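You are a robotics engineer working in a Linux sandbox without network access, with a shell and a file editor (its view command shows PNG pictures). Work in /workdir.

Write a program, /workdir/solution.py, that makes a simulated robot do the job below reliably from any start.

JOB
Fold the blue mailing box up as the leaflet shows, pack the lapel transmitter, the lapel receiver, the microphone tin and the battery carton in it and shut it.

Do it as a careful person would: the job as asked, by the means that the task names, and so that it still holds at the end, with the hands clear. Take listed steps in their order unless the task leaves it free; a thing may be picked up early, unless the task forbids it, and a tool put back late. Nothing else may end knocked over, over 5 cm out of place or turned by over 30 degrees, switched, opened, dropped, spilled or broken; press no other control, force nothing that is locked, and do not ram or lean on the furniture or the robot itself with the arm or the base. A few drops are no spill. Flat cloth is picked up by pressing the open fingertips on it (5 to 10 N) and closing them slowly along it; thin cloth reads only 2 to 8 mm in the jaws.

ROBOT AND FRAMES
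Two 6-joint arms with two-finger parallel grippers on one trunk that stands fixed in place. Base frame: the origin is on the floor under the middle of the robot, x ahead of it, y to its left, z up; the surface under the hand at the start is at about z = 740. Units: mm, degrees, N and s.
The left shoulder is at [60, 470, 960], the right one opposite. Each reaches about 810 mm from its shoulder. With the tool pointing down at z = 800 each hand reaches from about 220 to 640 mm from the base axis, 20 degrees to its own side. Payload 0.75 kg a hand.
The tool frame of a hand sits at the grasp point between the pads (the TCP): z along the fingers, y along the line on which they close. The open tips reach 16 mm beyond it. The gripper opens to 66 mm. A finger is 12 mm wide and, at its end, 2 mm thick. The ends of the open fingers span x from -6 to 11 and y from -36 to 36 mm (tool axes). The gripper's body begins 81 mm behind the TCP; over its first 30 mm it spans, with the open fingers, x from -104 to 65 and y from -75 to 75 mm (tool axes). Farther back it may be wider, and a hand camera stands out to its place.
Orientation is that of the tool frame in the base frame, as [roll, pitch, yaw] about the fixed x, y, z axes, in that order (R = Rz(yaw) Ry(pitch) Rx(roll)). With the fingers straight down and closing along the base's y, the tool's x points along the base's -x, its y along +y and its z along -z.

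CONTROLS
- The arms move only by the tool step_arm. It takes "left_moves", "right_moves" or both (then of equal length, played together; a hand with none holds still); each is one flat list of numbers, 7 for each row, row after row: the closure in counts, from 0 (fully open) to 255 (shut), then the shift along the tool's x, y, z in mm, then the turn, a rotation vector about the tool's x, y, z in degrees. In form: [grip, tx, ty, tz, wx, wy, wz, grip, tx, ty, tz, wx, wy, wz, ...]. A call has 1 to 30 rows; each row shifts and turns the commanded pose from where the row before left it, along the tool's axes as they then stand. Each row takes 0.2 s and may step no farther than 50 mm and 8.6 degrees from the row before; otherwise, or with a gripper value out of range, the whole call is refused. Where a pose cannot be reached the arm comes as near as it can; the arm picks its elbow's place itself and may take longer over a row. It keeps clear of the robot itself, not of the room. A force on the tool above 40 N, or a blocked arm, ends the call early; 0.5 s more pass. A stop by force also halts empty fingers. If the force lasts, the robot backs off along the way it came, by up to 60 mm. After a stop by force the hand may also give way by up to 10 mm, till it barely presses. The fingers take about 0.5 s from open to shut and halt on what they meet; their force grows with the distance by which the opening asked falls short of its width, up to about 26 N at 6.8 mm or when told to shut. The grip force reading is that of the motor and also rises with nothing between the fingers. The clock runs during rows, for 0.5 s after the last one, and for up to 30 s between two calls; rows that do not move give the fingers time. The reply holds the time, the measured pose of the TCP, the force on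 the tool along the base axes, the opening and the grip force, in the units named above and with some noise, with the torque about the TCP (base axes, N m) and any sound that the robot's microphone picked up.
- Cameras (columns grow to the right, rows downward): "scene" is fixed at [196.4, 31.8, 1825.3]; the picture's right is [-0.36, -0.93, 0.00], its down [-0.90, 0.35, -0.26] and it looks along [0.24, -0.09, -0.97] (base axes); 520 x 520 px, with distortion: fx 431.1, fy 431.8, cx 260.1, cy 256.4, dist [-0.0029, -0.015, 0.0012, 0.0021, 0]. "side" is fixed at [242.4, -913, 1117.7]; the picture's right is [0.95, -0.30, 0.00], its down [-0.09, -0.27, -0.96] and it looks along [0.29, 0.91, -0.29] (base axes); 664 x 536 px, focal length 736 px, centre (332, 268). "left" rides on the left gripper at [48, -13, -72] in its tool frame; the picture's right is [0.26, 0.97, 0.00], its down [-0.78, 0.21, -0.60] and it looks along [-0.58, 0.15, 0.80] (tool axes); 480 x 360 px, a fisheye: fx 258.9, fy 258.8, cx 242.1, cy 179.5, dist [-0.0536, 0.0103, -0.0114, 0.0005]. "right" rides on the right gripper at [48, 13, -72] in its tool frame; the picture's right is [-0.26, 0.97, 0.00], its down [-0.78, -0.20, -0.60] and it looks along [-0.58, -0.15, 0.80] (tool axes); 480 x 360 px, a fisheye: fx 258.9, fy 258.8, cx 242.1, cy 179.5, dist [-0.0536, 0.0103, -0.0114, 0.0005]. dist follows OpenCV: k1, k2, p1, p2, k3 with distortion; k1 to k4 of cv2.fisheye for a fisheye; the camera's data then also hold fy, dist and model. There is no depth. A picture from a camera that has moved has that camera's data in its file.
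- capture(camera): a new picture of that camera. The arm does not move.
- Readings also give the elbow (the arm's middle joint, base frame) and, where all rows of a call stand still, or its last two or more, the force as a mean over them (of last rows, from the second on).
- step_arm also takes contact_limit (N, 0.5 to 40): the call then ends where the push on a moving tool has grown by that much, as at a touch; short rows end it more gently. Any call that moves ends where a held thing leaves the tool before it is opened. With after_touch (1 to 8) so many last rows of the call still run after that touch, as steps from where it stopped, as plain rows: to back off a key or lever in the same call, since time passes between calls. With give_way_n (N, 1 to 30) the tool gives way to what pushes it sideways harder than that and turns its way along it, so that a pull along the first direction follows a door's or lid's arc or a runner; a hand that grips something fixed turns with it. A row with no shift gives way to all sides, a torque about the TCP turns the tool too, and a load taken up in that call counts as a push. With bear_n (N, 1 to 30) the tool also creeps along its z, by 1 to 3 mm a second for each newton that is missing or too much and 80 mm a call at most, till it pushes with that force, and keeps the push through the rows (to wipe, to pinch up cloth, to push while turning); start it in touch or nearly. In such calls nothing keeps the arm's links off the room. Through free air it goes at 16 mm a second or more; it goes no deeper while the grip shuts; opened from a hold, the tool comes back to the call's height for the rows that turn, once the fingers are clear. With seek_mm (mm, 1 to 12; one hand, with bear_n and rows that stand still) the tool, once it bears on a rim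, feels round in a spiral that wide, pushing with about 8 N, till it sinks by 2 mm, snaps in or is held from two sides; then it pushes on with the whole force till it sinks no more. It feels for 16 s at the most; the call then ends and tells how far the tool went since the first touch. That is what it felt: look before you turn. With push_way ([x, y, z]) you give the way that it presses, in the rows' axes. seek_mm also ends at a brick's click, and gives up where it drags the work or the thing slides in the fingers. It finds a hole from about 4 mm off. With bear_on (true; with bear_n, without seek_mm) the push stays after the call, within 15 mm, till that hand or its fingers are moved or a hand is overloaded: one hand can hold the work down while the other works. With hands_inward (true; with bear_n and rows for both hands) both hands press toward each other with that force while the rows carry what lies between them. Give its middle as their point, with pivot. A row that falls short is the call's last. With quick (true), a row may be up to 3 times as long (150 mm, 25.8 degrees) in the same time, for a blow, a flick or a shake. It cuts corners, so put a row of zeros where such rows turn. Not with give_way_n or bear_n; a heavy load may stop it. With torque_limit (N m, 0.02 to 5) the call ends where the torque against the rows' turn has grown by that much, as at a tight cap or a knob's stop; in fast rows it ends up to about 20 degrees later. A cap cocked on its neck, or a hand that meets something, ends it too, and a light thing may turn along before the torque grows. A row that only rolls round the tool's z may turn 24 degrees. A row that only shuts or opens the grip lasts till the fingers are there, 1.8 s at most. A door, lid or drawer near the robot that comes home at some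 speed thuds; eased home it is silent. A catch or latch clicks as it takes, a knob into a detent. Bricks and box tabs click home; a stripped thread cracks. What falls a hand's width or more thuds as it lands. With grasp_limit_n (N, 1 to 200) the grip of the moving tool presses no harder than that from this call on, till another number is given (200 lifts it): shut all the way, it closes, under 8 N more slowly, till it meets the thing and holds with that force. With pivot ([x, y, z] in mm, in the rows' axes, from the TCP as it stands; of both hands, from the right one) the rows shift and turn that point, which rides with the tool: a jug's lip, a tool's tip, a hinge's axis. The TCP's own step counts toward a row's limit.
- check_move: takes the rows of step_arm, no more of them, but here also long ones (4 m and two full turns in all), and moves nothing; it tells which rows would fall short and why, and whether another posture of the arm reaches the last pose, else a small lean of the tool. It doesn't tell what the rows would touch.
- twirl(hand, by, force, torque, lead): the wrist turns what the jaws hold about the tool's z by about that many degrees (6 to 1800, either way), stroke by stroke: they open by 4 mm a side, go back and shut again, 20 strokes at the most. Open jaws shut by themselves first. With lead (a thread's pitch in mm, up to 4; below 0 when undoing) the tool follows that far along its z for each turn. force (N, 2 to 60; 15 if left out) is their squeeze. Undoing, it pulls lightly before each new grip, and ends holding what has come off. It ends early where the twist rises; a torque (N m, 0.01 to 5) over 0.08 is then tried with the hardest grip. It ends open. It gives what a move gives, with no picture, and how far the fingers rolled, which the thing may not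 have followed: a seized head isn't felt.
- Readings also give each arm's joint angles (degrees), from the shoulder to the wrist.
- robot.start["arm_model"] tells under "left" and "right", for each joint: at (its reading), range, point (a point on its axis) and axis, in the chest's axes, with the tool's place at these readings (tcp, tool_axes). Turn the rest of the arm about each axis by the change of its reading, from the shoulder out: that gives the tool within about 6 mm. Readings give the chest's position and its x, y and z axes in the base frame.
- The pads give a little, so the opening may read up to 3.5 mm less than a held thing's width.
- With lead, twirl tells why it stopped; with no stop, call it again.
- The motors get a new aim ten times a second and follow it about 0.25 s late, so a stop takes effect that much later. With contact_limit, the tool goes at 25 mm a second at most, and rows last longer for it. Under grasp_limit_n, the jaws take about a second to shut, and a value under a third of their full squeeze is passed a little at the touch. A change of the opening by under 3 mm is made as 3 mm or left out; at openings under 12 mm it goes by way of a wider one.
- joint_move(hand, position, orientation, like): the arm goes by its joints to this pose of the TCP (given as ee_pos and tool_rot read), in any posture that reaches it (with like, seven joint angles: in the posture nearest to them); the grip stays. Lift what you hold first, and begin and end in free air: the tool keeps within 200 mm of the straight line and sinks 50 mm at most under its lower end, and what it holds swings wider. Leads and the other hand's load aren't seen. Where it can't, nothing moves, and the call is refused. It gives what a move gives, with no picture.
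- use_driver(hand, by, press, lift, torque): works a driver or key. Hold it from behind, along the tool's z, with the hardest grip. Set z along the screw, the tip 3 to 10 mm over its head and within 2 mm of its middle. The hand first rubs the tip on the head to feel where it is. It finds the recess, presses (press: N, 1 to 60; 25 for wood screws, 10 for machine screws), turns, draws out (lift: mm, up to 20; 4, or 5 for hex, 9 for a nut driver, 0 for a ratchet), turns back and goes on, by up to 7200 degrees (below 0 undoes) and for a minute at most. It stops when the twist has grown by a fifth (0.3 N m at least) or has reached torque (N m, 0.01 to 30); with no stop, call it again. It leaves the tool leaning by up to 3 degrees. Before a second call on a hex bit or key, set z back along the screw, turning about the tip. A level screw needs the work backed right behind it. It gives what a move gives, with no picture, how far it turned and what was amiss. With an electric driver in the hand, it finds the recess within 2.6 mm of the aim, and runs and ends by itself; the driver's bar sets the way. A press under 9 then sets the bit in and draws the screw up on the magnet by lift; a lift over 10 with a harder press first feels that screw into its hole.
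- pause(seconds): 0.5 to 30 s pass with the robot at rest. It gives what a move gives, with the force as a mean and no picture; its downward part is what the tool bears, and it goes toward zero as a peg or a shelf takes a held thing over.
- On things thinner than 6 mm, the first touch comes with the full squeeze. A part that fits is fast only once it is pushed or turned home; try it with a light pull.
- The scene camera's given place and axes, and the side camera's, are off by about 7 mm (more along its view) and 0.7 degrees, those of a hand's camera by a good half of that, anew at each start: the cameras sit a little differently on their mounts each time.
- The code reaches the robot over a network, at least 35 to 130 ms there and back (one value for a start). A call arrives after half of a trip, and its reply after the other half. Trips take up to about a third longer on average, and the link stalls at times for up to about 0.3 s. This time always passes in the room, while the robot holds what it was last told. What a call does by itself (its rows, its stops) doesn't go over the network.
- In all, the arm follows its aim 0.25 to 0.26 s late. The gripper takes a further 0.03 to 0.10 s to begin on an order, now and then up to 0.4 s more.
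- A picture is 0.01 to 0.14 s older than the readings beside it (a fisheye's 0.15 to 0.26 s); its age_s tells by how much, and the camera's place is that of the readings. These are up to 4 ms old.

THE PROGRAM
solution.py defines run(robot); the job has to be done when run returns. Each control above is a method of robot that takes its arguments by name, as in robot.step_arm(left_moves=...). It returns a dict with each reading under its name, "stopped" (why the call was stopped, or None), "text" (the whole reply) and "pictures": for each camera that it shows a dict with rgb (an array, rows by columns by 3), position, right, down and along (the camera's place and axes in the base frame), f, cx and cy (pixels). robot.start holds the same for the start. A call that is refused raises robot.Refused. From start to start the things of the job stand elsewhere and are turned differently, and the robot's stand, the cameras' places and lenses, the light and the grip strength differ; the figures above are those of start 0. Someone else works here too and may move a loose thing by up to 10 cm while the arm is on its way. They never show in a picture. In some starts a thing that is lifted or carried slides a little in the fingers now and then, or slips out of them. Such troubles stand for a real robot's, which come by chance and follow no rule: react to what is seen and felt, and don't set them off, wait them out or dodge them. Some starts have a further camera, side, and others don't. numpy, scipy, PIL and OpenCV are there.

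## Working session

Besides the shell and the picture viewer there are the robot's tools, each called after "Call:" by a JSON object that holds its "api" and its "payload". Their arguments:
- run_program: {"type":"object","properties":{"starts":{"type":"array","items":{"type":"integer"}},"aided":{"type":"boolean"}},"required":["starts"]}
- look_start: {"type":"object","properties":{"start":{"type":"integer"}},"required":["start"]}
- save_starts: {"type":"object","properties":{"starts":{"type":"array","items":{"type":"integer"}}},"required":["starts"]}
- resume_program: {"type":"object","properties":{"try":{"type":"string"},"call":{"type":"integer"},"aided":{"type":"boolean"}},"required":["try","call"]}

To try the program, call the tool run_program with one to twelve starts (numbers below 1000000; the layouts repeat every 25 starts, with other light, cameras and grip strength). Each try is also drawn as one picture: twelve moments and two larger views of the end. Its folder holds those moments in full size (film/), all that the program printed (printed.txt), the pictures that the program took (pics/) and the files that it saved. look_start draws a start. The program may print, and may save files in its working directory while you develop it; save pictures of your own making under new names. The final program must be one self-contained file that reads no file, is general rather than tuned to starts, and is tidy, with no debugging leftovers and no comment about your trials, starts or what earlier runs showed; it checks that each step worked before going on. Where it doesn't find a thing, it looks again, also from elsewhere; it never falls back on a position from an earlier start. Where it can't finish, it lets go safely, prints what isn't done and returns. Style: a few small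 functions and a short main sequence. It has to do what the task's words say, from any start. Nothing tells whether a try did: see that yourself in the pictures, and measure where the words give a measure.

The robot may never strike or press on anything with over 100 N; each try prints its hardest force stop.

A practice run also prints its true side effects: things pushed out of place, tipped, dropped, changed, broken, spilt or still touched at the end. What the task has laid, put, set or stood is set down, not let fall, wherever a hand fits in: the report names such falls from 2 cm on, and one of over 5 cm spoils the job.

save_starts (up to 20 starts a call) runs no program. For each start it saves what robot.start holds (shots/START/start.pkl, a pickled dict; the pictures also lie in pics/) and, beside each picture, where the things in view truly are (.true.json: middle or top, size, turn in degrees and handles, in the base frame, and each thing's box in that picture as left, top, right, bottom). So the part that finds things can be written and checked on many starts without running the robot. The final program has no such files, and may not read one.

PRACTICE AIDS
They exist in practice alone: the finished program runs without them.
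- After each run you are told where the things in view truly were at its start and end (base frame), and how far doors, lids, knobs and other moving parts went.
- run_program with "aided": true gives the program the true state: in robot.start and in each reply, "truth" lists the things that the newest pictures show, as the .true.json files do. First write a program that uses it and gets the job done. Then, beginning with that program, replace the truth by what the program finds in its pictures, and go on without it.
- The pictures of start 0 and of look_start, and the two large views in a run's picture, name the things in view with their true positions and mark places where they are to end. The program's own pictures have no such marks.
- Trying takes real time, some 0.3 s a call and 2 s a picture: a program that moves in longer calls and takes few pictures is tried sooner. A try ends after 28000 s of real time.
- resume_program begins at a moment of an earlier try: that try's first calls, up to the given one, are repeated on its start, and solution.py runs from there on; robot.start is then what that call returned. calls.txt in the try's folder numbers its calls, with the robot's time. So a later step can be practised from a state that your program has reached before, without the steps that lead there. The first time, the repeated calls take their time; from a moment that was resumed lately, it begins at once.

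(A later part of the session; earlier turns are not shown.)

```bash
cd /workdir; cat dev/p5_fold.py
```

```text
# ---------------------------------------------------------------- folding

SIGN = {1: '+', -1: '-'}
TIPS = (3.5, 0, 15)


def fingertip(axes, y=0.0):
    """The lowest corner of a fingertip, in the tool's frame."""
    return np.array([3.5 - 4.5 * np.clip(axes[2, 0] / 0.15, -1, 1), y, 15.0])


def drag(arms, box, goal):
    """Slides the box to a place with the shut fingers of both hands pressed on it.
    The touch also tells how high the fingertips truly are."""
    spots = {box.lid_hand: (0, 210, CARD), box.front_hand: (0, -25 if 'front' in box.folds else -90, CARD)}
    axes = {}
    for h, spot in spots.items():
        ends = [apply(box.pose(place), spot) for place in (box.place, goal)]
        far = max(np.hypot(x - 60, y - 470 * SIDE[h]) for x, y, _ in ends)
        axes[h] = tool_axes(bearing(h, sum(ends) / 2) - 10 * SIDE[h], np.interp(far, (520, 700), (75, 42)))

    def point(h, share):
        return apply(box.pose(box.place + (goal - box.place) * (min(1, 2 * share), share, share)), spots[h])

    def mark(h, share, height=0.0, force=0.0):
        onward = point(h, share) - point(h, max(0, share - 0.1))
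        push = force * (0.7 * onward / max(0.4, np.linalg.norm(onward)) - UP)
        return Mark(frame(point(h, share) + height * UP - axes[h] @ fingertip(axes[h]), axes[h]), push, 0)
    arms.travel({h: mark(h, 0, 35) for h in HANDS})
    arms.move({h: [mark(h, 0, 4)] + [mark(h, share, force=8) for share in np.linspace(0, 1, 9)] for h in HANDS}, step=10, rest=1)
    for h in HANDS:
        if abs(arms.lag(h)[2]) < 5:
            arms.arm[h].errors[8] -= arms.lag(h)[2]
    arms.move({h: [mark(h, 1), mark(h, 1, 60)] for h in HANDS}, step=15)
    box.place = goal
    park(arms)


def bring(arms, box, x, y, slack=1):
    """Gets the box square to the robot at a place; y counts towards its lid."""
    goal = np.array([x, y * box.mirror, 0.0])
    park(arms)
    for tolerance in (1, 1, 1.5, 2):
        locate(arms, box)
        if np.all(np.abs(box.place - goal) < slack * tolerance * np.array([7, 14, 3])):
            return
        drag(arms, box, goal)
    raise Trouble('the box does not slide to its place')


def bring_between_hands(arms, box, slack=1):
    """Gets the box to where both hands can reach into it."""
    bring(arms, box, 397, -11 * box.mirror, slack)


def confirm(arms, box, folds, pic=None):
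    """Notes these folds as made, if the table is bare where their panels lay."""
    before = box.folds
    box.folds = {**before, **folds}
    pic = pic or locate(arms, box)
    for panel, angle in folds.items():
        if angle > 45 and still_covered(pic, box, panel) > 0.25:
            box.folds = before
            raise Trouble('the %s has not stayed folded' % panel.strip('+-'))


class Crease:
    """A crease of the flat blank, seen from the place where a finger works on it."""

    def __init__(self, point, outward, reach):
        self.point, self.out, self.reach = np.r_[point, CARD / 2], np.r_[outward, 0.0], reach

    def ways(self, angle):
        """The directions along the panel and of its folding, at this angle."""
        c, s = cos_sin(angle)
        return c * self.out + s * UP, c * UP - s * self.out

    def at(self, angle, radius, behind=0.0):
        along, onward = self.ways(angle)
        return self.point + radius * along - behind * onward

    def push(self, angle, onward, inward=0.0):
        return np.dot((-inward, onward), self.ways(angle))


def still_there(arms, box):
    """Finds the box anew under the hand that holds it."""
    before = box.place
    locate(arms, box)
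    if np.any(np.abs(box.place - before) > (20, 20, 10)):
        raise Trouble('the box has moved')


def hold_down(arms, box, hand, spot, heading, slope, force=17):
    axes = tool_axes(heading, slope)
    tip, arms.holder = fingertip(axes), hand
    arms.travel({hand: box.mark((*spot, 40), axes, tip, width=0)})
    arms.move({hand: [box.mark((*spot, 6), axes, tip), box.mark((*spot, CARD), axes, tip, (0, 0, -force))]}, step=12)
    still_there(arms, box)


def release(arms, hand, holder):
    park(arms, hand)
    let_go(arms, holder)
    park(arms, holder)


def prying_axes(crease, lean, flip, undercut=15):
    """An open hand over a panel's edge, with the outer finger's pad tilted up towards it.
    The hand leans along the crease by an angle. Gives the axes and that finger's tip."""
    (c, s), (cl, sl) = cos_sin(undercut), cos_sin(lean)
    along = cl * (-s * crease.out - c * UP) + sl * np.cross(UP, crease.out)
    axes = aim(along, flip * (c * crease.out - s * UP))
    return axes, fingertip(axes, flip * OPEN / 2)


def lift_edge(arms, box, hand, crease, axes, tip, force):
    """With a fingertip pressed against a panel's edge, lifts the edge by friction. Tells whether
    it got high enough for the crease to give; if the edge slips off, the finger springs inwards."""
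    def fingertip_now():
        point = apply(inverse(box.pose()) @ arms.pose(hand), tip * (1, box.mirror, 1))
        return np.array([point @ crease.out, point[2]])

    def at(angle, lift):
        return box.mark(crease.at(angle, crease.reach, 1), axes, tip, crease.push(angle, lift, force))
    hinge, angle = fingertip_now() - (crease.reach, 0), 0
    arms.move({hand: [at(0, lift) for lift in range(-4, 2)]})
    for lift in range(2, 15):
        arms.move({hand: at(angle + 3, lift)}, step=2)
        seen = fingertip_now() - hinge
        angle = heading_of(seen)
        if np.linalg.norm(seen) < crease.reach - 8 or angle > 27:
            break
    return angle > 24


def pry(arms, box, hand, holder, crease, lean, flip):
    """Lifts a flat panel by its edge till the crease gives, so that it stays off the table."""
    axes, tip = prying_axes(crease, lean, flip)
    out, edge = crease.out, crease.at(0, crease.reach, CARD / 2)
    held, outward = arms.here(holder), box.pose()[:3, :3] @ out
    arms.travel({hand: box.mark(edge + 9 * out + 25 * UP, axes, tip, width=OPEN)})
    for force in (19, 21, 23, 23):
        arms.move({hand: [box.mark(edge + 9 * out + 3 * UP, axes, tip), box.mark(edge + 7 * out, axes, tip, -5 * UP)]}, step=8)
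        arms.move({hand: box.mark(edge, axes, tip, -force * out - 5 * UP), holder: Mark(held.pose, held.push + 0.5 * force * outward)},
                  step=1, rest=1)
        lifted = lift_edge(arms, box, hand, crease, axes, tip, force)
        arms.move({hand: box.mark(edge + 9 * out + 8 * UP, axes, tip), holder: held}, step=5)
        still_there(arms, box)
        if lifted:
            return


def fold_over(arms, box, hand, holder, crease, lean, flip, angle, seconds=6.0):
    """Gets a finger under a panel that stands off the table, overbends it, and eases it back."""
    axes, tip = prying_axes(crease, lean, flip)
    r, held = crease.reach - 12, arms.here(holder)

    def at(a, radius, behind=2.0, push=(0, 0, 0)):
        width = np.interp(a, (75, 140), (OPEN, 30))
        return box.mark(crease.at(a, radius, behind), axes, tip * (1, width / OPEN, 1), push, width)
    way = [at(0, crease.reach + 4, 1, -3 * UP), at(0, crease.reach - 3, 1, -3 * crease.out - 3 * UP)]
    way += [at(a, r + 7 * (a < 50), 2 + 12 * max(0, 1 - a / 75), crease.push(a, 3.5 + a / 75, 2 * (a < 60)))
            for a in np.linspace(28, angle, 10)]
    arms.move({hand: way, holder: [Mark(held.pose, held.push - 0.7 * m.push * (1, 1, 0)) for m in way]}, step=6)
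    for _ in range(4 if seconds else 0):
        arms.wait(seconds / 4)
        arms.insist(hand, 14)
    arms.move({hand: [at(a, r) for a in np.linspace(angle - 10, 0.43 * angle, 5)], holder: held}, step=8)
    let_go(arms, hand, 60)


def raise_side(arms, box, s):
    hand, holder = box.front_hand, box.lid_hand
    x, y, lean, heading = (390, -35, 35, -65) if s > 0 else (428, 25, -10, -85)
    crease = Crease((s * HALF_W, y), (s, 0), 53)
    bring(arms, box, x, -80)
    hold_down(arms, box, holder, (-35 * s, y), heading, 52)
    pry(arms, box, hand, holder, crease, lean, 1)
    fold_over(arms, box, hand, holder, crease, lean, 1, 160)
    release(arms, hand, holder)
    confirm(arms, box, {'side' + SIGN[s]: 90, 'front ear' + SIGN[s]: -35, 'back ear' + SIGN[s]: -35})


def turn_ear(arms, box, hand, s, e):
    """Sweeps an ear round with the shut fingers and overbends it. The tips push it low down and rise
    at first, so that its corner stays off the flat wall under it and they stay out of the base's slots."""
    def at(a, push=0.0, lift=0.0):
        c, n = cos_sin(a)
        axes = tool_axes(-e * (90 - s * np.interp(a, (-55, -45, 10, 30, 150), (14, 8, -16, -16, 33))), 50)
        along, onward = np.array([-s * n, e * c, 0]), np.array([-s * c, -e * n, 0])
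        hinge = (s * 103, e * 78.5, np.interp(a, (5, 40, 75), (7, 13, 11)) + lift)
        return box.mark(hinge + np.interp(a, (-55, -45), (68, 48)) * along - 3 * onward, axes, fingertip(axes), push * onward, 0)
    arms.travel({hand: at(-55, lift=35)})
    arms.move({hand: [at(-55, lift=10)] + [at(a, 1.5) for a in (-45, -30, -15, 5, 15, 25, 40)]}, step=6, rest=1)
    arms.move({hand: [at(a, 1.5) for a in np.linspace(55, 140, 7)]}, step=8)
    arms.wait(3)
    if np.linalg.norm(arms.lag(hand)) > 14:
        raise Trouble('an ear does not go round')
    arms.move({hand: [at(a, lift=2) for a in np.linspace(125, 65, 6)] + [at(60, lift=75)]}, step=12)


def turn_ears(arms, box, e):
    hand, holder = (box.lid_hand, box.front_hand)[::e]
    ears = {('back' if e > 0 else 'front') + ' ear' + SIGN[s]: s for s in (1, -1)}
    bring(arms, box, *((415, -25) if e > 0 else (428, -80)))
    hold_down(arms, box, holder, (0, -50 * e), 75 * e, 55, force=14)
    for ear, s in ears.items():
        if box.folds[ear] < 45:
            turn_ear(arms, box, hand, s, e)
    arms.travel({hand: box.mark((0, 95 * e, 110), tool_axes(-90 * e, 70), (0, 0, 0), width=OPEN)}, rest=2)
    pic = look(arms, hand)
    release(arms, hand, holder)
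    for ear in ears:
        confirm(arms, box, {ear: 90}, pic)


FRONT = Crease((0, -HALF_D), (0, -1), 111.1)


def crease_front(arms, box):
    """Tips the blank by a side, so that a finger can get under the front wall and fold it up."""
    hand, holder = box.front_hand, box.lid_hand

    def on_side(angle, width, push=0.0, off=0.0):
        T, axes = turn_about((0, 332, 0), (-1, 0, 0), angle), tool_axes(-90, 66)
        return box.mark(apply(T, (-HALF_W, -35, 24) - off * axes[:, 2]), T[:3, :3] @ axes, TIPS, -push * UP, width)

    def under(angle, radius, force=0.0):
        return box.mark(FRONT.at(angle, radius, 1.3) - (80, 0, 0), tool_axes(90, 44), TIPS, FRONT.push(angle, force), 0)
    arms.holder = holder
    arms.travel({holder: on_side(0, 44, off=55), hand: under(15, 150)})
    still_there(arms, box)
    arms.move({holder: [on_side(0, 44), on_side(0, 0)], hand: under(7, 135)}, step=12, rest=4)
    arms.move({holder: on_side(4.5, 0)}, step=8, rest=2)
    arms.move({hand: [under(8, 97), under(11, 95)]}, step=10)
    arms.move({holder: on_side(0, 0, 10)}, step=8, rest=1)
    arms.move({hand: [under(a, 95, 3.5) for a in np.linspace(20, 76, 8)]}, step=8, rest=2)
    arms.move({hand: [under(a, r) for a, r in ((60, 95), (45, 95), (28, 100), (25, 150))], holder: on_side(0, 0)}, step=12)
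    arms.move({holder: [on_side(0, 40)] * 2 + [on_side(0, 40, off=70)]}, step=12)
    box.folds['front'] = 40


def astride_front(box, y, z, width, push=0.0, tipped=0.0):
    """The fingers on either side of the front wall, with the box tipped forward by an angle."""
    T = turn_about((0, -83, 0), (1, 0, 0), tipped)
    return box.mark(apply(T, (0, y, z)), T[:3, :3] @ aim(-UP, np.array([0, 1, 0])), TIPS, -push * UP, width)


def roll_walls(arms, box):
    """Raises the front wall, and rolls the inner wall over the ears with the upper fingertip."""
    hand, bent = box.front_hand, box.folds.get('rim', 0) > 0

    def at(point, slope, width, push=(0, 0, 0)):
        c, s = cos_sin(slope)
        return box.mark(point, aim((0, c, -s), np.array([0, s, c])), (3.5, width / 2, 15), push, width)

    def rolled(b):
        (c, s), (ch, sh) = cos_sin(b), cos_sin(min(b - 13, 95))
        normal, r = np.array([0, -c, s]), np.interp(b, (0, 90), (38, 47))
        point = np.array([0, -HALF_D + 6.8 * sh + r * s, 54.5 + 6.8 * ch + r * c]) + 1.3 * normal
        slope = np.interp(b, (0, 90, 165), (60, 68, 90))
        width = np.interp(b, (45, 90), (50, 59)) if b < 90 else (point[1] + HALF_D + 1.3) / cos_sin(slope)[1]
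        return at(point, slope, width, -5 * normal + (0, np.interp(b, (90, 180), (4 * bent, 5)), 0))
    if bent:
        arms.travel({hand: at((0, -90, 110), 55, OPEN)})
        arms.move({hand: [at((0, -90, 66), 55, OPEN), at((0, -28, 66), 55, OPEN, (0, 7, 0))]}, step=8, rest=2)
    else:
        arms.move({hand: [at(FRONT.at(70, 190), 60, 20), at(FRONT.at(25, 150), 55, 0), at(FRONT.at(25, 105), 55, 0)]})
        arms.move({hand: [at(FRONT.at(a, 97, 3), 55 + a / 18, np.interp(a, (45, 80), (0, 50)), FRONT.push(a, 2.5))
                          for a in np.linspace(35, 88, 7)]}, step=8)
    arms.move({hand: [rolled(b) for b in (*range(90 * bent, 160, 15), 160)]}, step=5, rest=1)
    for y, z, width, push in ((-67, 11, 36, 0), (-67, 4, 36, 2), (-73, 5, 20, 0)):
        arms.move({hand: astride_front(box, y, z, width, push)}, step=4, rest=int(z < 10))


def pinch_walls(arms, box):
    """Pinches the inner wall to the front wall, which walks the tabs over
    the base to their slots, and rubs downwards to draw them in."""
    hand = box.front_hand

    def pinch(z, width, rest, push=0, force=200):
        arms.move({hand: astride_front(box, -77, z, width, push)}, step=4, rest=rest, grasp_limit_n=force)
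    for width in (14, 11):
        pinch(5, width, 2)
        pinch(5, arms.width(hand) + 4, 1)
    for force in (9, 9, 11, 13):
        if arms.clicks < 2:
            pinch(13, arms.width(hand) + 3, 1)
            pinch(13, 0, 3)
            pinch(4, 0, 3, 1.8 * force, force)
            pinch(6, 13, 1)
    pinch(6, 30, 1)
    let_go(arms, hand, 80)


def seat_tabs(arms, box):
    """Presses on the rim till the tabs are home."""
    def at(z, force=0):
        return box.mark((0, -74, z), tool_axes(-90, 90), TIPS, -force * UP, 50)
    arms.move({box.front_hand: at(85)}, turn=8)
    arms.move({box.front_hand: [at(61), at(56, 4), at(56, 14), at(56, 23)]}, step=5, rest=3)
    arms.move({box.front_hand: [at(56), at(90)]}, step=12)


def roll_front(arms, box):
    """Rolls the front wall in and locks its tabs. It goes on from where an earlier
    try has left the wall; if that has stayed flat, an ear may be in its way."""
    hand, holder = box.front_hand, box.lid_hand
    if 'front' in box.folds:
        states = ((0, 0, 0), (38, 0, 0), (50, 54, 65), (90, 90, 90))
        locate(arms, box, [dict(zip(('front', 'rim', 'inner'), angles)) for angles in states])
        if box.folds['front'] == 0:
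            box.folds.update({'front ear+': 40, 'front ear-': 40})
            turn_ears(arms, box, -1)
    bring(arms, box, 410, -80)
    if not box.folds.get('rim'):
        crease_front(arms, box)
    hold_down(arms, box, holder, (0, 45), -75, 52)
    if box.folds['front'] < 90:
        roll_walls(arms, box)
    else:
        arms.travel({hand: astride_front(box, -75, 80, 44)})
        arms.move({hand: [astride_front(box, -75, 5, 44), astride_front(box, -75, 5, 20)]}, step=10)
    pinch_walls(arms, box)
    seat_tabs(arms, box)
    release(arms, hand, holder)
    confirm(arms, box, {'front': 90, 'rim': 90, 'inner': 90})
    if arms.clicks < 2:
        raise Trouble('the tabs do not click into their slots')


def find_lid(arms, box):
    """Finds the open box with its lid anywhere on its way. Gives the angle that the lid has swung."""
    park(arms)
    locate(arms, box, [{'back': back, 'lid': lid} for back, lid in ((0, 0), (18, 0), (42, 0), (48, 25), (54, 52), (77, 52))])
    return box.folds['back'] + box.folds['lid']


def behind_lid(box, angle, radius, force=0.0, slope=None):
    """The shut fingertips on the lid's outer face, with the lid swung off the table by an angle."""
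    back, (c, s) = min(angle, np.interp(angle, (90, 120), (86, 90))), cos_sin(angle)
    axes = tool_axes(np.interp(angle, (90, 150), (-85, -68)), np.interp(angle, (20, 150), (42, 56)) if slope is None else slope)
    point = apply(panel_frames({'back': back, 'lid': angle - back})['lid'], (0, 134.5 + radius, 0))
    return box.mark(point, axes, TIPS, force * np.array([0, -s, c]), 0)


def lay_lid_back(arms, box):
    axes, crease = tool_axes(-70, 75), Crease((0, HALF_D), (0, 1), 190)
    way = [box.mark(crease.at(a, r, -CARD / 2), axes, fingertip(axes), -8 * UP * (a == 0))
           for a, r in ((68, 190), (55, 190), (40, 190), (25, 180), (12, 155), (3, 140), (0, 140))]
    arms.travel({box.lid_hand: way[0]}, clear=TABLE + 230)
    arms.move({box.lid_hand: way}, step=12)
    arms.wait(8)


def raise_back(arms, box):
    """Tips the box to get a finger under the lid, and folds the back wall up. Nothing holds it yet,
    so it is laid back on the table, where the wings and the flap can be folded."""
    hand, holder = box.lid_hand, box.front_hand
    if find_lid(arms, box) == 0:
        bring(arms, box, 400, -115, slack=2)
    arms.holder = holder
    arms.travel({holder: astride_front(box, -78, 78, 44), hand: behind_lid(box, 4, 260, 0, 46)})
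    still_there(arms, box)
    arms.move({holder: [astride_front(box, -78, 18, 44), astride_front(box, -78, 18, 0)]}, step=12, rest=4)
    arms.move({holder: astride_front(box, -78, 18, 0, 2, tipped=12)}, turn=3, rest=2)
    arms.move({hand: [behind_lid(box, 4, 180, 0, 46), behind_lid(box, 6, 170, 0, 46)]}, step=12)
    arms.move({holder: astride_front(box, -78, 18, 0, 14)}, turn=3, rest=2)
    way = ((20, 165, 40), (35, 150, 25), (50, 112, 8), (62, 60, 12), (72, 20, 22), (82, -10, 32), (90, -12, 36))
    arms.move({hand: [behind_lid(box, a, r, a / 25, slope) for a, r, slope in way]}, step=12, rest=10)
    arms.move({hand: [behind_lid(box, a, r, 0, slope) for a, r, slope in ((60, 10, 26), (35, 100, 22), (20, 250, 40))]}, step=15)
    box.folds['back'] = 42
    raised = still_covered(look(arms), box, 'flap') < 0.5
    lay_lid_back(arms, box)
    park(arms, hand)
    arms.move({holder: [astride_front(box, -78, z, width) for z, width in ((18, 0), (18, 40), (18, 40), (78, 40))]}, step=12)
    if find_lid(arms, box) > 0 or not raised:
        raise Trouble('the back wall does not follow the hand')


def raise_wing(arms, box, s):
    hand, holder = box.lid_hand, box.front_hand
    y, lean, heading = (238, -35, 65) if s > 0 else (207, 10, 85)
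    crease = Crease((s * 96, y), (s, 0), 45)
    bring(arms, box, 406 - 10 * s, -135)
    hold_down(arms, box, holder, (-35 * s, y), heading, 52)
    pry(arms, box, hand, holder, crease, lean, -1)
    fold_over(arms, box, hand, holder, crease, lean, -1, 148)
    release(arms, hand, holder)
    confirm(arms, box, {'wing' + SIGN[s]: 88})


def raise_flap(arms, box):
    """Folds the flap short of square, so that it will spring against the front wall and hold the lid."""
    hand, holder = box.lid_hand, box.front_hand
    crease = Crease((-18, 287.5), (0, 1), 44.5)
    bring(arms, box, 416, -135)
    hold_down(arms, box, holder, (30, 202), 80, 50)
    pry(arms, box, hand, holder, crease, -18, 1)
    fold_over(arms, box, hand, holder, crease, -18, 1, 121, seconds=0)
    release(arms, hand, holder)
    confirm(arms, box, {'flap': 58})
```

```bash
cd /workdir; cat dev/p6_shut.py dev/p7_main.py dev/p4_items.py
```

```text
# ---------------------------------------------------------------- shutting

def press_rim(arms, box):
    axes = tool_axes(90, 48)
    tip, hand = fingertip(axes), box.front_hand
    arms.holder = hand
    arms.travel({hand: box.mark((0, -79, 80), axes, tip, width=40)})
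    arms.move({hand: [box.mark((0, -79, 59), axes, tip), box.mark((0, -79, 56), axes, tip, -4 * UP)]}, step=6, rest=1)
    arms.move({hand: box.mark((0, -79, 56), axes, tip, (0, 2, -18))}, rest=2)


def raise_lid(arms, box):
    """Swings the lid off the table by a wing, so that a finger can get behind it."""
    def on_wing(back, width, off=0.0):
        T, axes = panel_frames({'back': back})['lid'], tool_axes(-90, 50)
        return box.mark(apply(T, (-96, 210, 27) - off * axes[:, 2]), T[:3, :3] @ axes, TIPS, width=width)
    hand = box.lid_hand
    arms.travel({hand: on_wing(0, 34, 50)})
    arms.move({hand: [on_wing(0, 34), on_wing(0, 0)]}, step=10, rest=3)
    arms.move({hand: [on_wing(a, 0) for a in range(4, 69, 4)]}, step=10)
    arms.wait(5)
    arms.move({hand: [on_wing(a, 0) for a in (58, 48, 38, 28)] + [on_wing(28, 34)] * 2 + [on_wing(28, 34, 50)]}, step=12)
    box.folds['back'] = 12


def swing_lid(arms, box):
    """Pushes the lid up and over till its wings are in the box, with the other hand on the rim."""
    hand, holder = box.lid_hand, box.front_hand
    if find_lid(arms, box) == 0:
        bring_between_hands(arms, box, slack=3)
    press_rim(arms, box)
    if box.folds['back'] == 0:
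        raise_lid(arms, box)
    still_there(arms, box)
    arms.travel({hand: behind_lid(box, 4, 200)}, clear=TABLE + 170)
    for angle in (3, 15, 30, 45, 60, 75, 90, 100, 110, 120, 133, 146):
        arms.move({hand: behind_lid(box, angle, np.interp(angle, (55, 90), (137, 103)), min(1.5, angle / 60))}, step=10)
        if np.linalg.norm(arms.lag(hand)) > 18 or arms.lag(holder)[2] < -8:
            raise Trouble('the lid does not swing over')
    here = arms.here(holder)
    arms.move({holder: [here.shifted((0, 0, 0)), here.shifted(box.pose()[:3, :3] @ (0, -45, 15))]}, step=12)
    box.folds.update(back=88, lid=58, flap=58)
    still_there(arms, box)


def shoehorn(box, angle, flap, force=0.0, off=0.0):
    """The shut fingers, with the back of one all but upright against the flap's free edge."""
    _, y, z = apply(panel_frames({'back': 90, 'lid': angle - 90, 'flap': flap})['flap'], (0, 332, 0))
    return box.mark((0, y - off, max(z - 15, 64)), tool_axes(90, 58, 90), TIPS, (0, force, 0), 0)


def tuck_flap(arms, box):
    """One hand bends the flap in behind the front wall while the other presses the lid down near its hinge."""
    hand, other = box.lid_hand, box.front_hand
    arms.travel({other: shoehorn(box, 156, 55, off=25)}, clear=TABLE + 70)
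    arms.move({hand: [behind_lid(box, 146, 75, 1.5), behind_lid(box, 156, 75, 2)]}, step=6, rest=1)
    arms.move({other: [shoehorn(box, 156, flap, (flap - 55) / 13) for flap in (55, 65, 78, 92, 102, 112)]}, step=5, rest=2)
    for angle, flap in ((160, 111), (163, 109), (166, 107)):
        arms.move({hand: behind_lid(box, angle, 75, 4), other: shoehorn(box, angle, flap, 4)}, step=5, rest=1)
    for _ in range(3):
        if arms.lag(hand)[2] > 4:
            arms.insist(other, 9)
            arms.insist(hand, 10)
    if arms.lag(hand)[2] > 6:
        raise Trouble('the flap does not go in behind the front wall')
    arms.move({other: arms.here(other).shifted(box.pose()[:3, :3] @ (0, -35, 12))}, step=6)
    arms.move({hand: [behind_lid(box, a, 75, force) for a, force in ((172, 3), (176, 5), (179, 7))]}, step=5, rest=2)
    let_go(arms, hand, 20)
    park(arms, other)


def press_lid(arms, box):
    """Presses the lid home near its front, and keeps it there while the creases settle."""
    hand, home = box.lid_hand, behind_lid(box, 180, 125)
    arms.travel({hand: home.shifted(25 * UP)}, clear=TABLE + 95)
    arms.move({hand: [home.shifted(8 * UP), behind_lid(box, 180, 125, 9)]}, step=8)
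    arms.wait(10)
    if arms.lag(hand)[2] > 5:
        raise Trouble('the lid does not go down')
    let_go(arms, hand)


def lid_state(arms, box):
    """Open if the colours of the contents show; else ajar or shut, by the box's outline."""
    park(arms)
    arms.wait(4)
    view = TopView(look(arms), box.place, (330, 330), 2.0)
    if sum(view.colour[name].sum() for name in ('red', 'yellow', 'green')) > 50:
        return 'open'
    locate(arms, box, [dict(zip(('back', 'lid', 'flap'), angles)) for angles in ((90, 90, 90), (86, 74, 58), (84, 66, 20))])
    return 'shut' if box.folds['lid'] == 90 else 'ajar'


def shut(arms, box):
    state = lid_state(arms, box)
    if state == 'open':
        swing_lid(arms, box)
    if state == 'ajar':
        arms.travel({box.lid_hand: behind_lid(box, 140, 90)}, clear=TABLE + 170)
    if state != 'shut':
        tuck_flap(arms, box)
    press_lid(arms, box)
    if lid_state(arms, box) != 'shut':
        raise Trouble('the lid has sprung open')


# ---------------------------------------------------------------- the job

def attempt(arms, step, *arguments):
    """Runs a step, and after any trouble gets the hands clear and tries it again."""
    for tries_left in (3, 2, 1, 0):
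        try:
            return step(arms, *arguments)
        except (Trouble, arms.robot.Refused) as trouble:
            retreat(arms)
            if not tries_left:
                raise Trouble(trouble)


def survey_work_place(arms, box):
    bring(arms, box, 390, -80)
    survey(arms, box)


def plan(box, items):
    """The steps of the job: what each is for, the function that does it, and its arguments."""
    return ([('survey the blank', survey, box)] +
            [('make room for folding', clear_away, box, item, items) for item in items] +
            [('survey the work place', survey_work_place, box)] +
            [('raise the sides', raise_side, box, s) for s in (1, -1)] +
            [('turn the ears in', turn_ears, box, e) for e in (-1, 1)] +
            [('roll the front wall in and lock its tabs', roll_front, box), ('fold the back wall up', raise_back, box)] +
            [("fold the lid's wings", raise_wing, box, s) for s in (1, -1)] +
            [("fold the lid's flap", raise_flap, box), ('set the box ready for packing', bring_between_hands, box)] +
            [('pack the ' + item.name, pack, box, item, items) for item in items] +
            [('shut the lid', shut, box)])


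def run(robot):
    arms, steps = Arms(robot), [('the whole job',)]
    try:
        steps = plan(attempt(arms, find_blank), microphone_set())
        while steps:
            attempt(arms, *steps[0][1:])
            steps.pop(0)
    except Trouble as trouble:
        print('Stopped: %s. Not done: %s.' % (trouble, ', '.join(dict.fromkeys(step[0] for step in steps))))


# ---------------------------------------------------------------- the things to pack

class Item:
    """A thing to pack: its size, the shares of the colours that mark it, and its berth (offset from
    the middle of the box's inside and heading of its length). Its place is x, y and the heading of its length."""

    def __init__(self, name, length, width, colours, berth):
        self.name, self.length, self.width, self.colours, self.berth = name, length, width, colours, berth
        self.round, self.place, self.taken = length == width, None, []

    def berth_in(self, box):
        x, y, heading = self.berth
        return np.r_[apply(flat_pose(*box.place), (x, y + 3 * box.mirror, 0))[:2], heading + box.place[2]]

    def outline(self, heading, lean=np.zeros(2)):
        """The outline around its middle, seen with its top displaced against its foot by lean."""
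        turns = np.linspace(0, 2 * np.pi, 24)
        corners = np.c_[np.cos(turns), np.sin(turns)] if self.round else np.array(rectangle(-1, 1, -1, 1))
        face = corners * (self.length / 2, self.width / 2) @ rot(UP, heading)[:2, :2].T
        return cv2.convexHull(np.float32(np.r_[face - lean / 2, face + lean / 2]))[:, 0]


ITEM_HEIGHT = 19.0


def microphone_set():
    return [Item('lapel transmitter', 64, 46, {'black': 0.25, 'green': 0.06}, (45, -25, 0)),
            Item('lapel receiver', 64, 46, {'grey': 0.35, 'green': 0.06}, (-40, -25, 0)),
            Item('microphone tin', 49, 49, {'red': 0.45}, (42, 35, -90)),
            Item('battery carton', 54, 31, {'yellow': 0.3}, (-40, 30, 0))]


def match_item(view, item, headings, lean):
    """The best place for a blob of the item's shape and colours with free ground around it, and its score."""
    found, middle = [], np.zeros(2)
    thing = view.colour['thing'] * (1 - view.draw(item.taken))
    clutter = thing + 0.5 * (1 - view.colour['seen'])
    for heading in [0] if item.round else headings:
        outline = [item.outline(heading, lean)]
        body, gap, ring = (view.draw(outline, margin, middle) for margin in (0, 2, 10))
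        scores = summed(thing, body) / body.sum() - (summed(clutter, ring) - summed(clutter, gap)) / (ring.sum() - gap.sum())
        for colour, least in item.colours.items():
            scores *= np.clip(summed(view.colour[colour], body) / body.sum() / least, 0.7 * (colour == 'green'), 1)
        score, place = view.peak(scores)
        found.append((score, *place, heading))
    return max(found)[0], np.array(max(found)[1:])


def spot_item(pic, item, centre=(480, 0), span=(640, 1400)):
    """Looks for an item in a picture, and notes its place if it is there."""
    z = TABLE + ITEM_HEIGHT / 2
    _, place = match_item(TopView(pic, centre, span, 3.0, z), item, range(0, 180, 15), np.zeros(2))
    view = TopView(pic, place, (130, 130), 1.0, z)
    lean = (place[:2] - view.eye[:2]) * ITEM_HEIGHT / (view.eye[2] - z)
    score, place = match_item(view, item, place[2] + np.arange(-21, 22, 3), lean)
    if item.round:
        place[2] = bearing('left' if place[1] > 0 else 'right', place)
    if score > 0.55:
        item.place = place
    return score > 0.55


def find_item(arms, item, items):
    """Looks for some items with the scene camera. If the place of the one that is wanted
    is not known then, looks for it with each hand's camera, from place to place."""
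    park(arms)
    pic = look(arms)
    for other in items:
        spot_item(pic, other)
    if item.place is not None:
        return
    for x, y in ((250, 460), (390, 430), (510, 400), (270, 170), (410, 170)):
        for hand in HANDS:
            arms.travel({hand: Mark(frame((x, y * SIDE[hand], 950), tool_axes(0, 85)), width=OPEN)}, rest=2)
            found = spot_item(look(arms, hand), item)
            park(arms, hand)
            if found:
                return
    raise Trouble('the %s is nowhere to be seen' % item.name)


STEEP = 80
HOVER = frame((0, 0, -110))


def grip_pose(hand, place, slope, skew=0):
    """The tool's pose for an item at a place, with the fingers closing across its width."""
    outward = bearing(hand, place)
    axes = tool_axes(outward + wrap(2 * (place[2] - outward)) / 2 + skew, slope)
    return frame(np.r_[place[:2], TABLE + 12] - axes @ (3.5, 0, 9), axes)


def awkwardness(hand, T):
    """How near a grip comes to the end of the arm's reach, to a straight or
    over-bent wrist, to the robot's stand and to the things at the back."""
    (q, spare), (over, spare_over) = joints_for(hand, T), joints_for(hand, T @ HOVER)
    body = apply(T, BODY)
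    if min(spare, spare_over) < 20 or q[1] > 66 or np.any((body[:, 0] < 195) & (body[:, 2] < 850)):
        return np.inf
    if min(q[4], over[4]) < 14 or over[4] > 108 or abs(q[3] - over[3]) > 25 or abs(q[5]) > 155:
        return np.inf
    return 3 * max(0, q[1] - 58) + max(0, body[:, 0].max() - max(620, T[0, 3] + 40))


def plan_grip(item):
    """The hand, slope and skew for the steepest and squarest grip that comes easily."""
    cost, *way = min((abs(STEEP - slope) + abs(skew) + awkwardness(hand, grip_pose(hand, item.place, slope, skew))
                      - 0.05 * SIDE[hand] * item.place[1], hand, slope, skew)
                     for hand in HANDS for slope in range(50, 111, 10) for skew in (0, 12, -12, 24, -24))
    if cost == np.inf:
        raise Trouble('the %s is out of reach' % item.name)
    return way


def hover_over(arms, item):
    """Brings a hand over the item, and follows it with that hand's camera if it has been moved."""
    for _ in range(3):
        hand, slope, skew = plan_grip(item)
        park(arms, *(h for h in HANDS if h != hand))
        expected = grip_pose(hand, item.place, slope, skew)
        arms.travel({hand: Mark(expected @ HOVER, width=OPEN)}, rest=2)
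        if not spot_item(look(arms, hand), item, item.place, (330, 330)):
            break
        T = grip_pose(hand, item.place, slope, skew)
        if np.abs(untwist(inverse(expected) @ T)).max() < 15:
            return hand, slope, T
    item.place = None
    raise Trouble('the %s is not where it was seen' % item.name)


def check_held(arms, hand, item):
    if not 12 < arms.width(hand) < item.width + 8:
        raise Trouble('the %s is not in the fingers' % item.name)


def lower(arms, hand, T):
    """Lowers what the hand holds until it stands. Tells whether that is as low as it was meant to."""
    arms.move({hand: [Mark(frame(6 * UP) @ T), Mark(T, -2 * UP)]}, step=14, rest=2)
    return arms.lag(hand)[2] < 13


def leave(arms, hand, T):
    arms.move({hand: Mark(T, width=min(OPEN, arms.width(hand) + 11))}, rest=2, grasp_limit_n=200)
    arms.move({hand: Mark(T @ HOVER)}, step=20, rest=2)


def carry(arms, item, goal, height, floor=0.0, gap=20):
    """Takes an item to a goal, no higher than need be, and sees that it stands there."""
    hand, slope, start = hover_over(arms, item)
    end = frame(floor * UP) @ grip_pose(hand, goal, slope)
    if joints_for(hand, end)[1] < 12:
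        raise Trouble('the %s cannot be carried from where it lies' % item.name)
    arms.move({hand: [Mark(start @ frame((0, 0, -back)), width=min(OPEN, item.width + gap)) for back in (70, 25, 0)]}, step=14, rest=1)
    if arms.lag(hand)[2] > 7:
        raise Trouble('a finger has come down on the %s' % item.name)
    arms.move({hand: Mark(start, width=0)}, rest=6, grasp_limit_n=20)
    item.place = None
    check_held(arms, hand, item)
    try:
        arms.travel({hand: Mark(frame(height * UP) @ end)}, clear=start[2, 3] + height, rest=1)
        check_held(arms, hand, item)
        if not lower(arms, hand, end):
            raise Trouble('something lies where the %s is to go' % item.name)
    except Trouble:
        if arms.width(hand) > 12:
            arms.travel({hand: Mark(frame(height * UP) @ start)}, clear=start[2, 3] + height)
            lower(arms, hand, start)
            leave(arms, hand, start)
        raise
    leave(arms, hand, end)
    arms.move({hand: Mark(end @ HOVER, width=OPEN)}, rest=2)
    if not spot_item(look(arms, hand), item, goal, (200, 200)) or np.linalg.norm(item.place[:2] - goal[:2]) > 20:
        raise Trouble('the %s is not where it was put' % item.name)


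def in_the_way(item, box):
    """Whether an item lies where the box is worked on, or where the grip for packing it doesn't come easily."""
    x, y, _ = item.place
    return (x < 650 and -385 < y * box.mirror < 410) or plan_grip(item)[1] != STEEP


def set_aside(arms, item, items):
    """Moves an item to a free spot at its end of the table, from where a steep grip comes easily."""
    hand, slope, skew = plan_grip(item)
    posture = joints_for(hand, grip_pose(hand, item.place, slope, skew))[0]
    others = [other.place[:2] for other in items if other is not item and other.place is not None]

    def cost(spot):
        T = grip_pose(hand, spot, slope)
        crowding = sum(max(0, 100 - np.linalg.norm(spot[:2] - other)) for other in others)
        effort = np.abs(joints_for(hand, T)[0] - posture).sum() + abs(spot[0] - 420) + abs(spot[1])
        return 20 * crowding + effort + awkwardness(hand, T) + awkwardness(hand, grip_pose(hand, spot, STEEP))
    spots = product(range(390, 531, 20), SIDE[hand] * np.array([440, 480, 530]), (0, 40, -40))
    carry(arms, item, min((np.array(spot, float) for spot in spots), key=cost), 32)


def clear_away(arms, box, item, items):
    find_item(arms, item, items)
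    if in_the_way(item, box):
        set_aside(arms, item, items)
    park(arms)


def inside(box, item):
    x, y, _ = apply(inverse(box.pose()), np.r_[item.place[:2], TABLE])
    return abs(x) < 80 and abs(y) < 55


def pack(arms, box, item, items):
    packed, loose = items[:items.index(item)], items[items.index(item):]
    bring_between_hands(arms, box, slack=2)
    item.taken = [other.berth_in(box)[:2] + other.outline(other.berth_in(box)[2]) for other in packed]
    find_item(arms, item, loose)
    if plan_grip(item)[1] != STEEP:
        set_aside(arms, item, loose)
    carry(arms, item, item.berth_in(box), 68, floor=CARD - 1, gap=12 if inside(box, item) else 20)
    park(arms)
```

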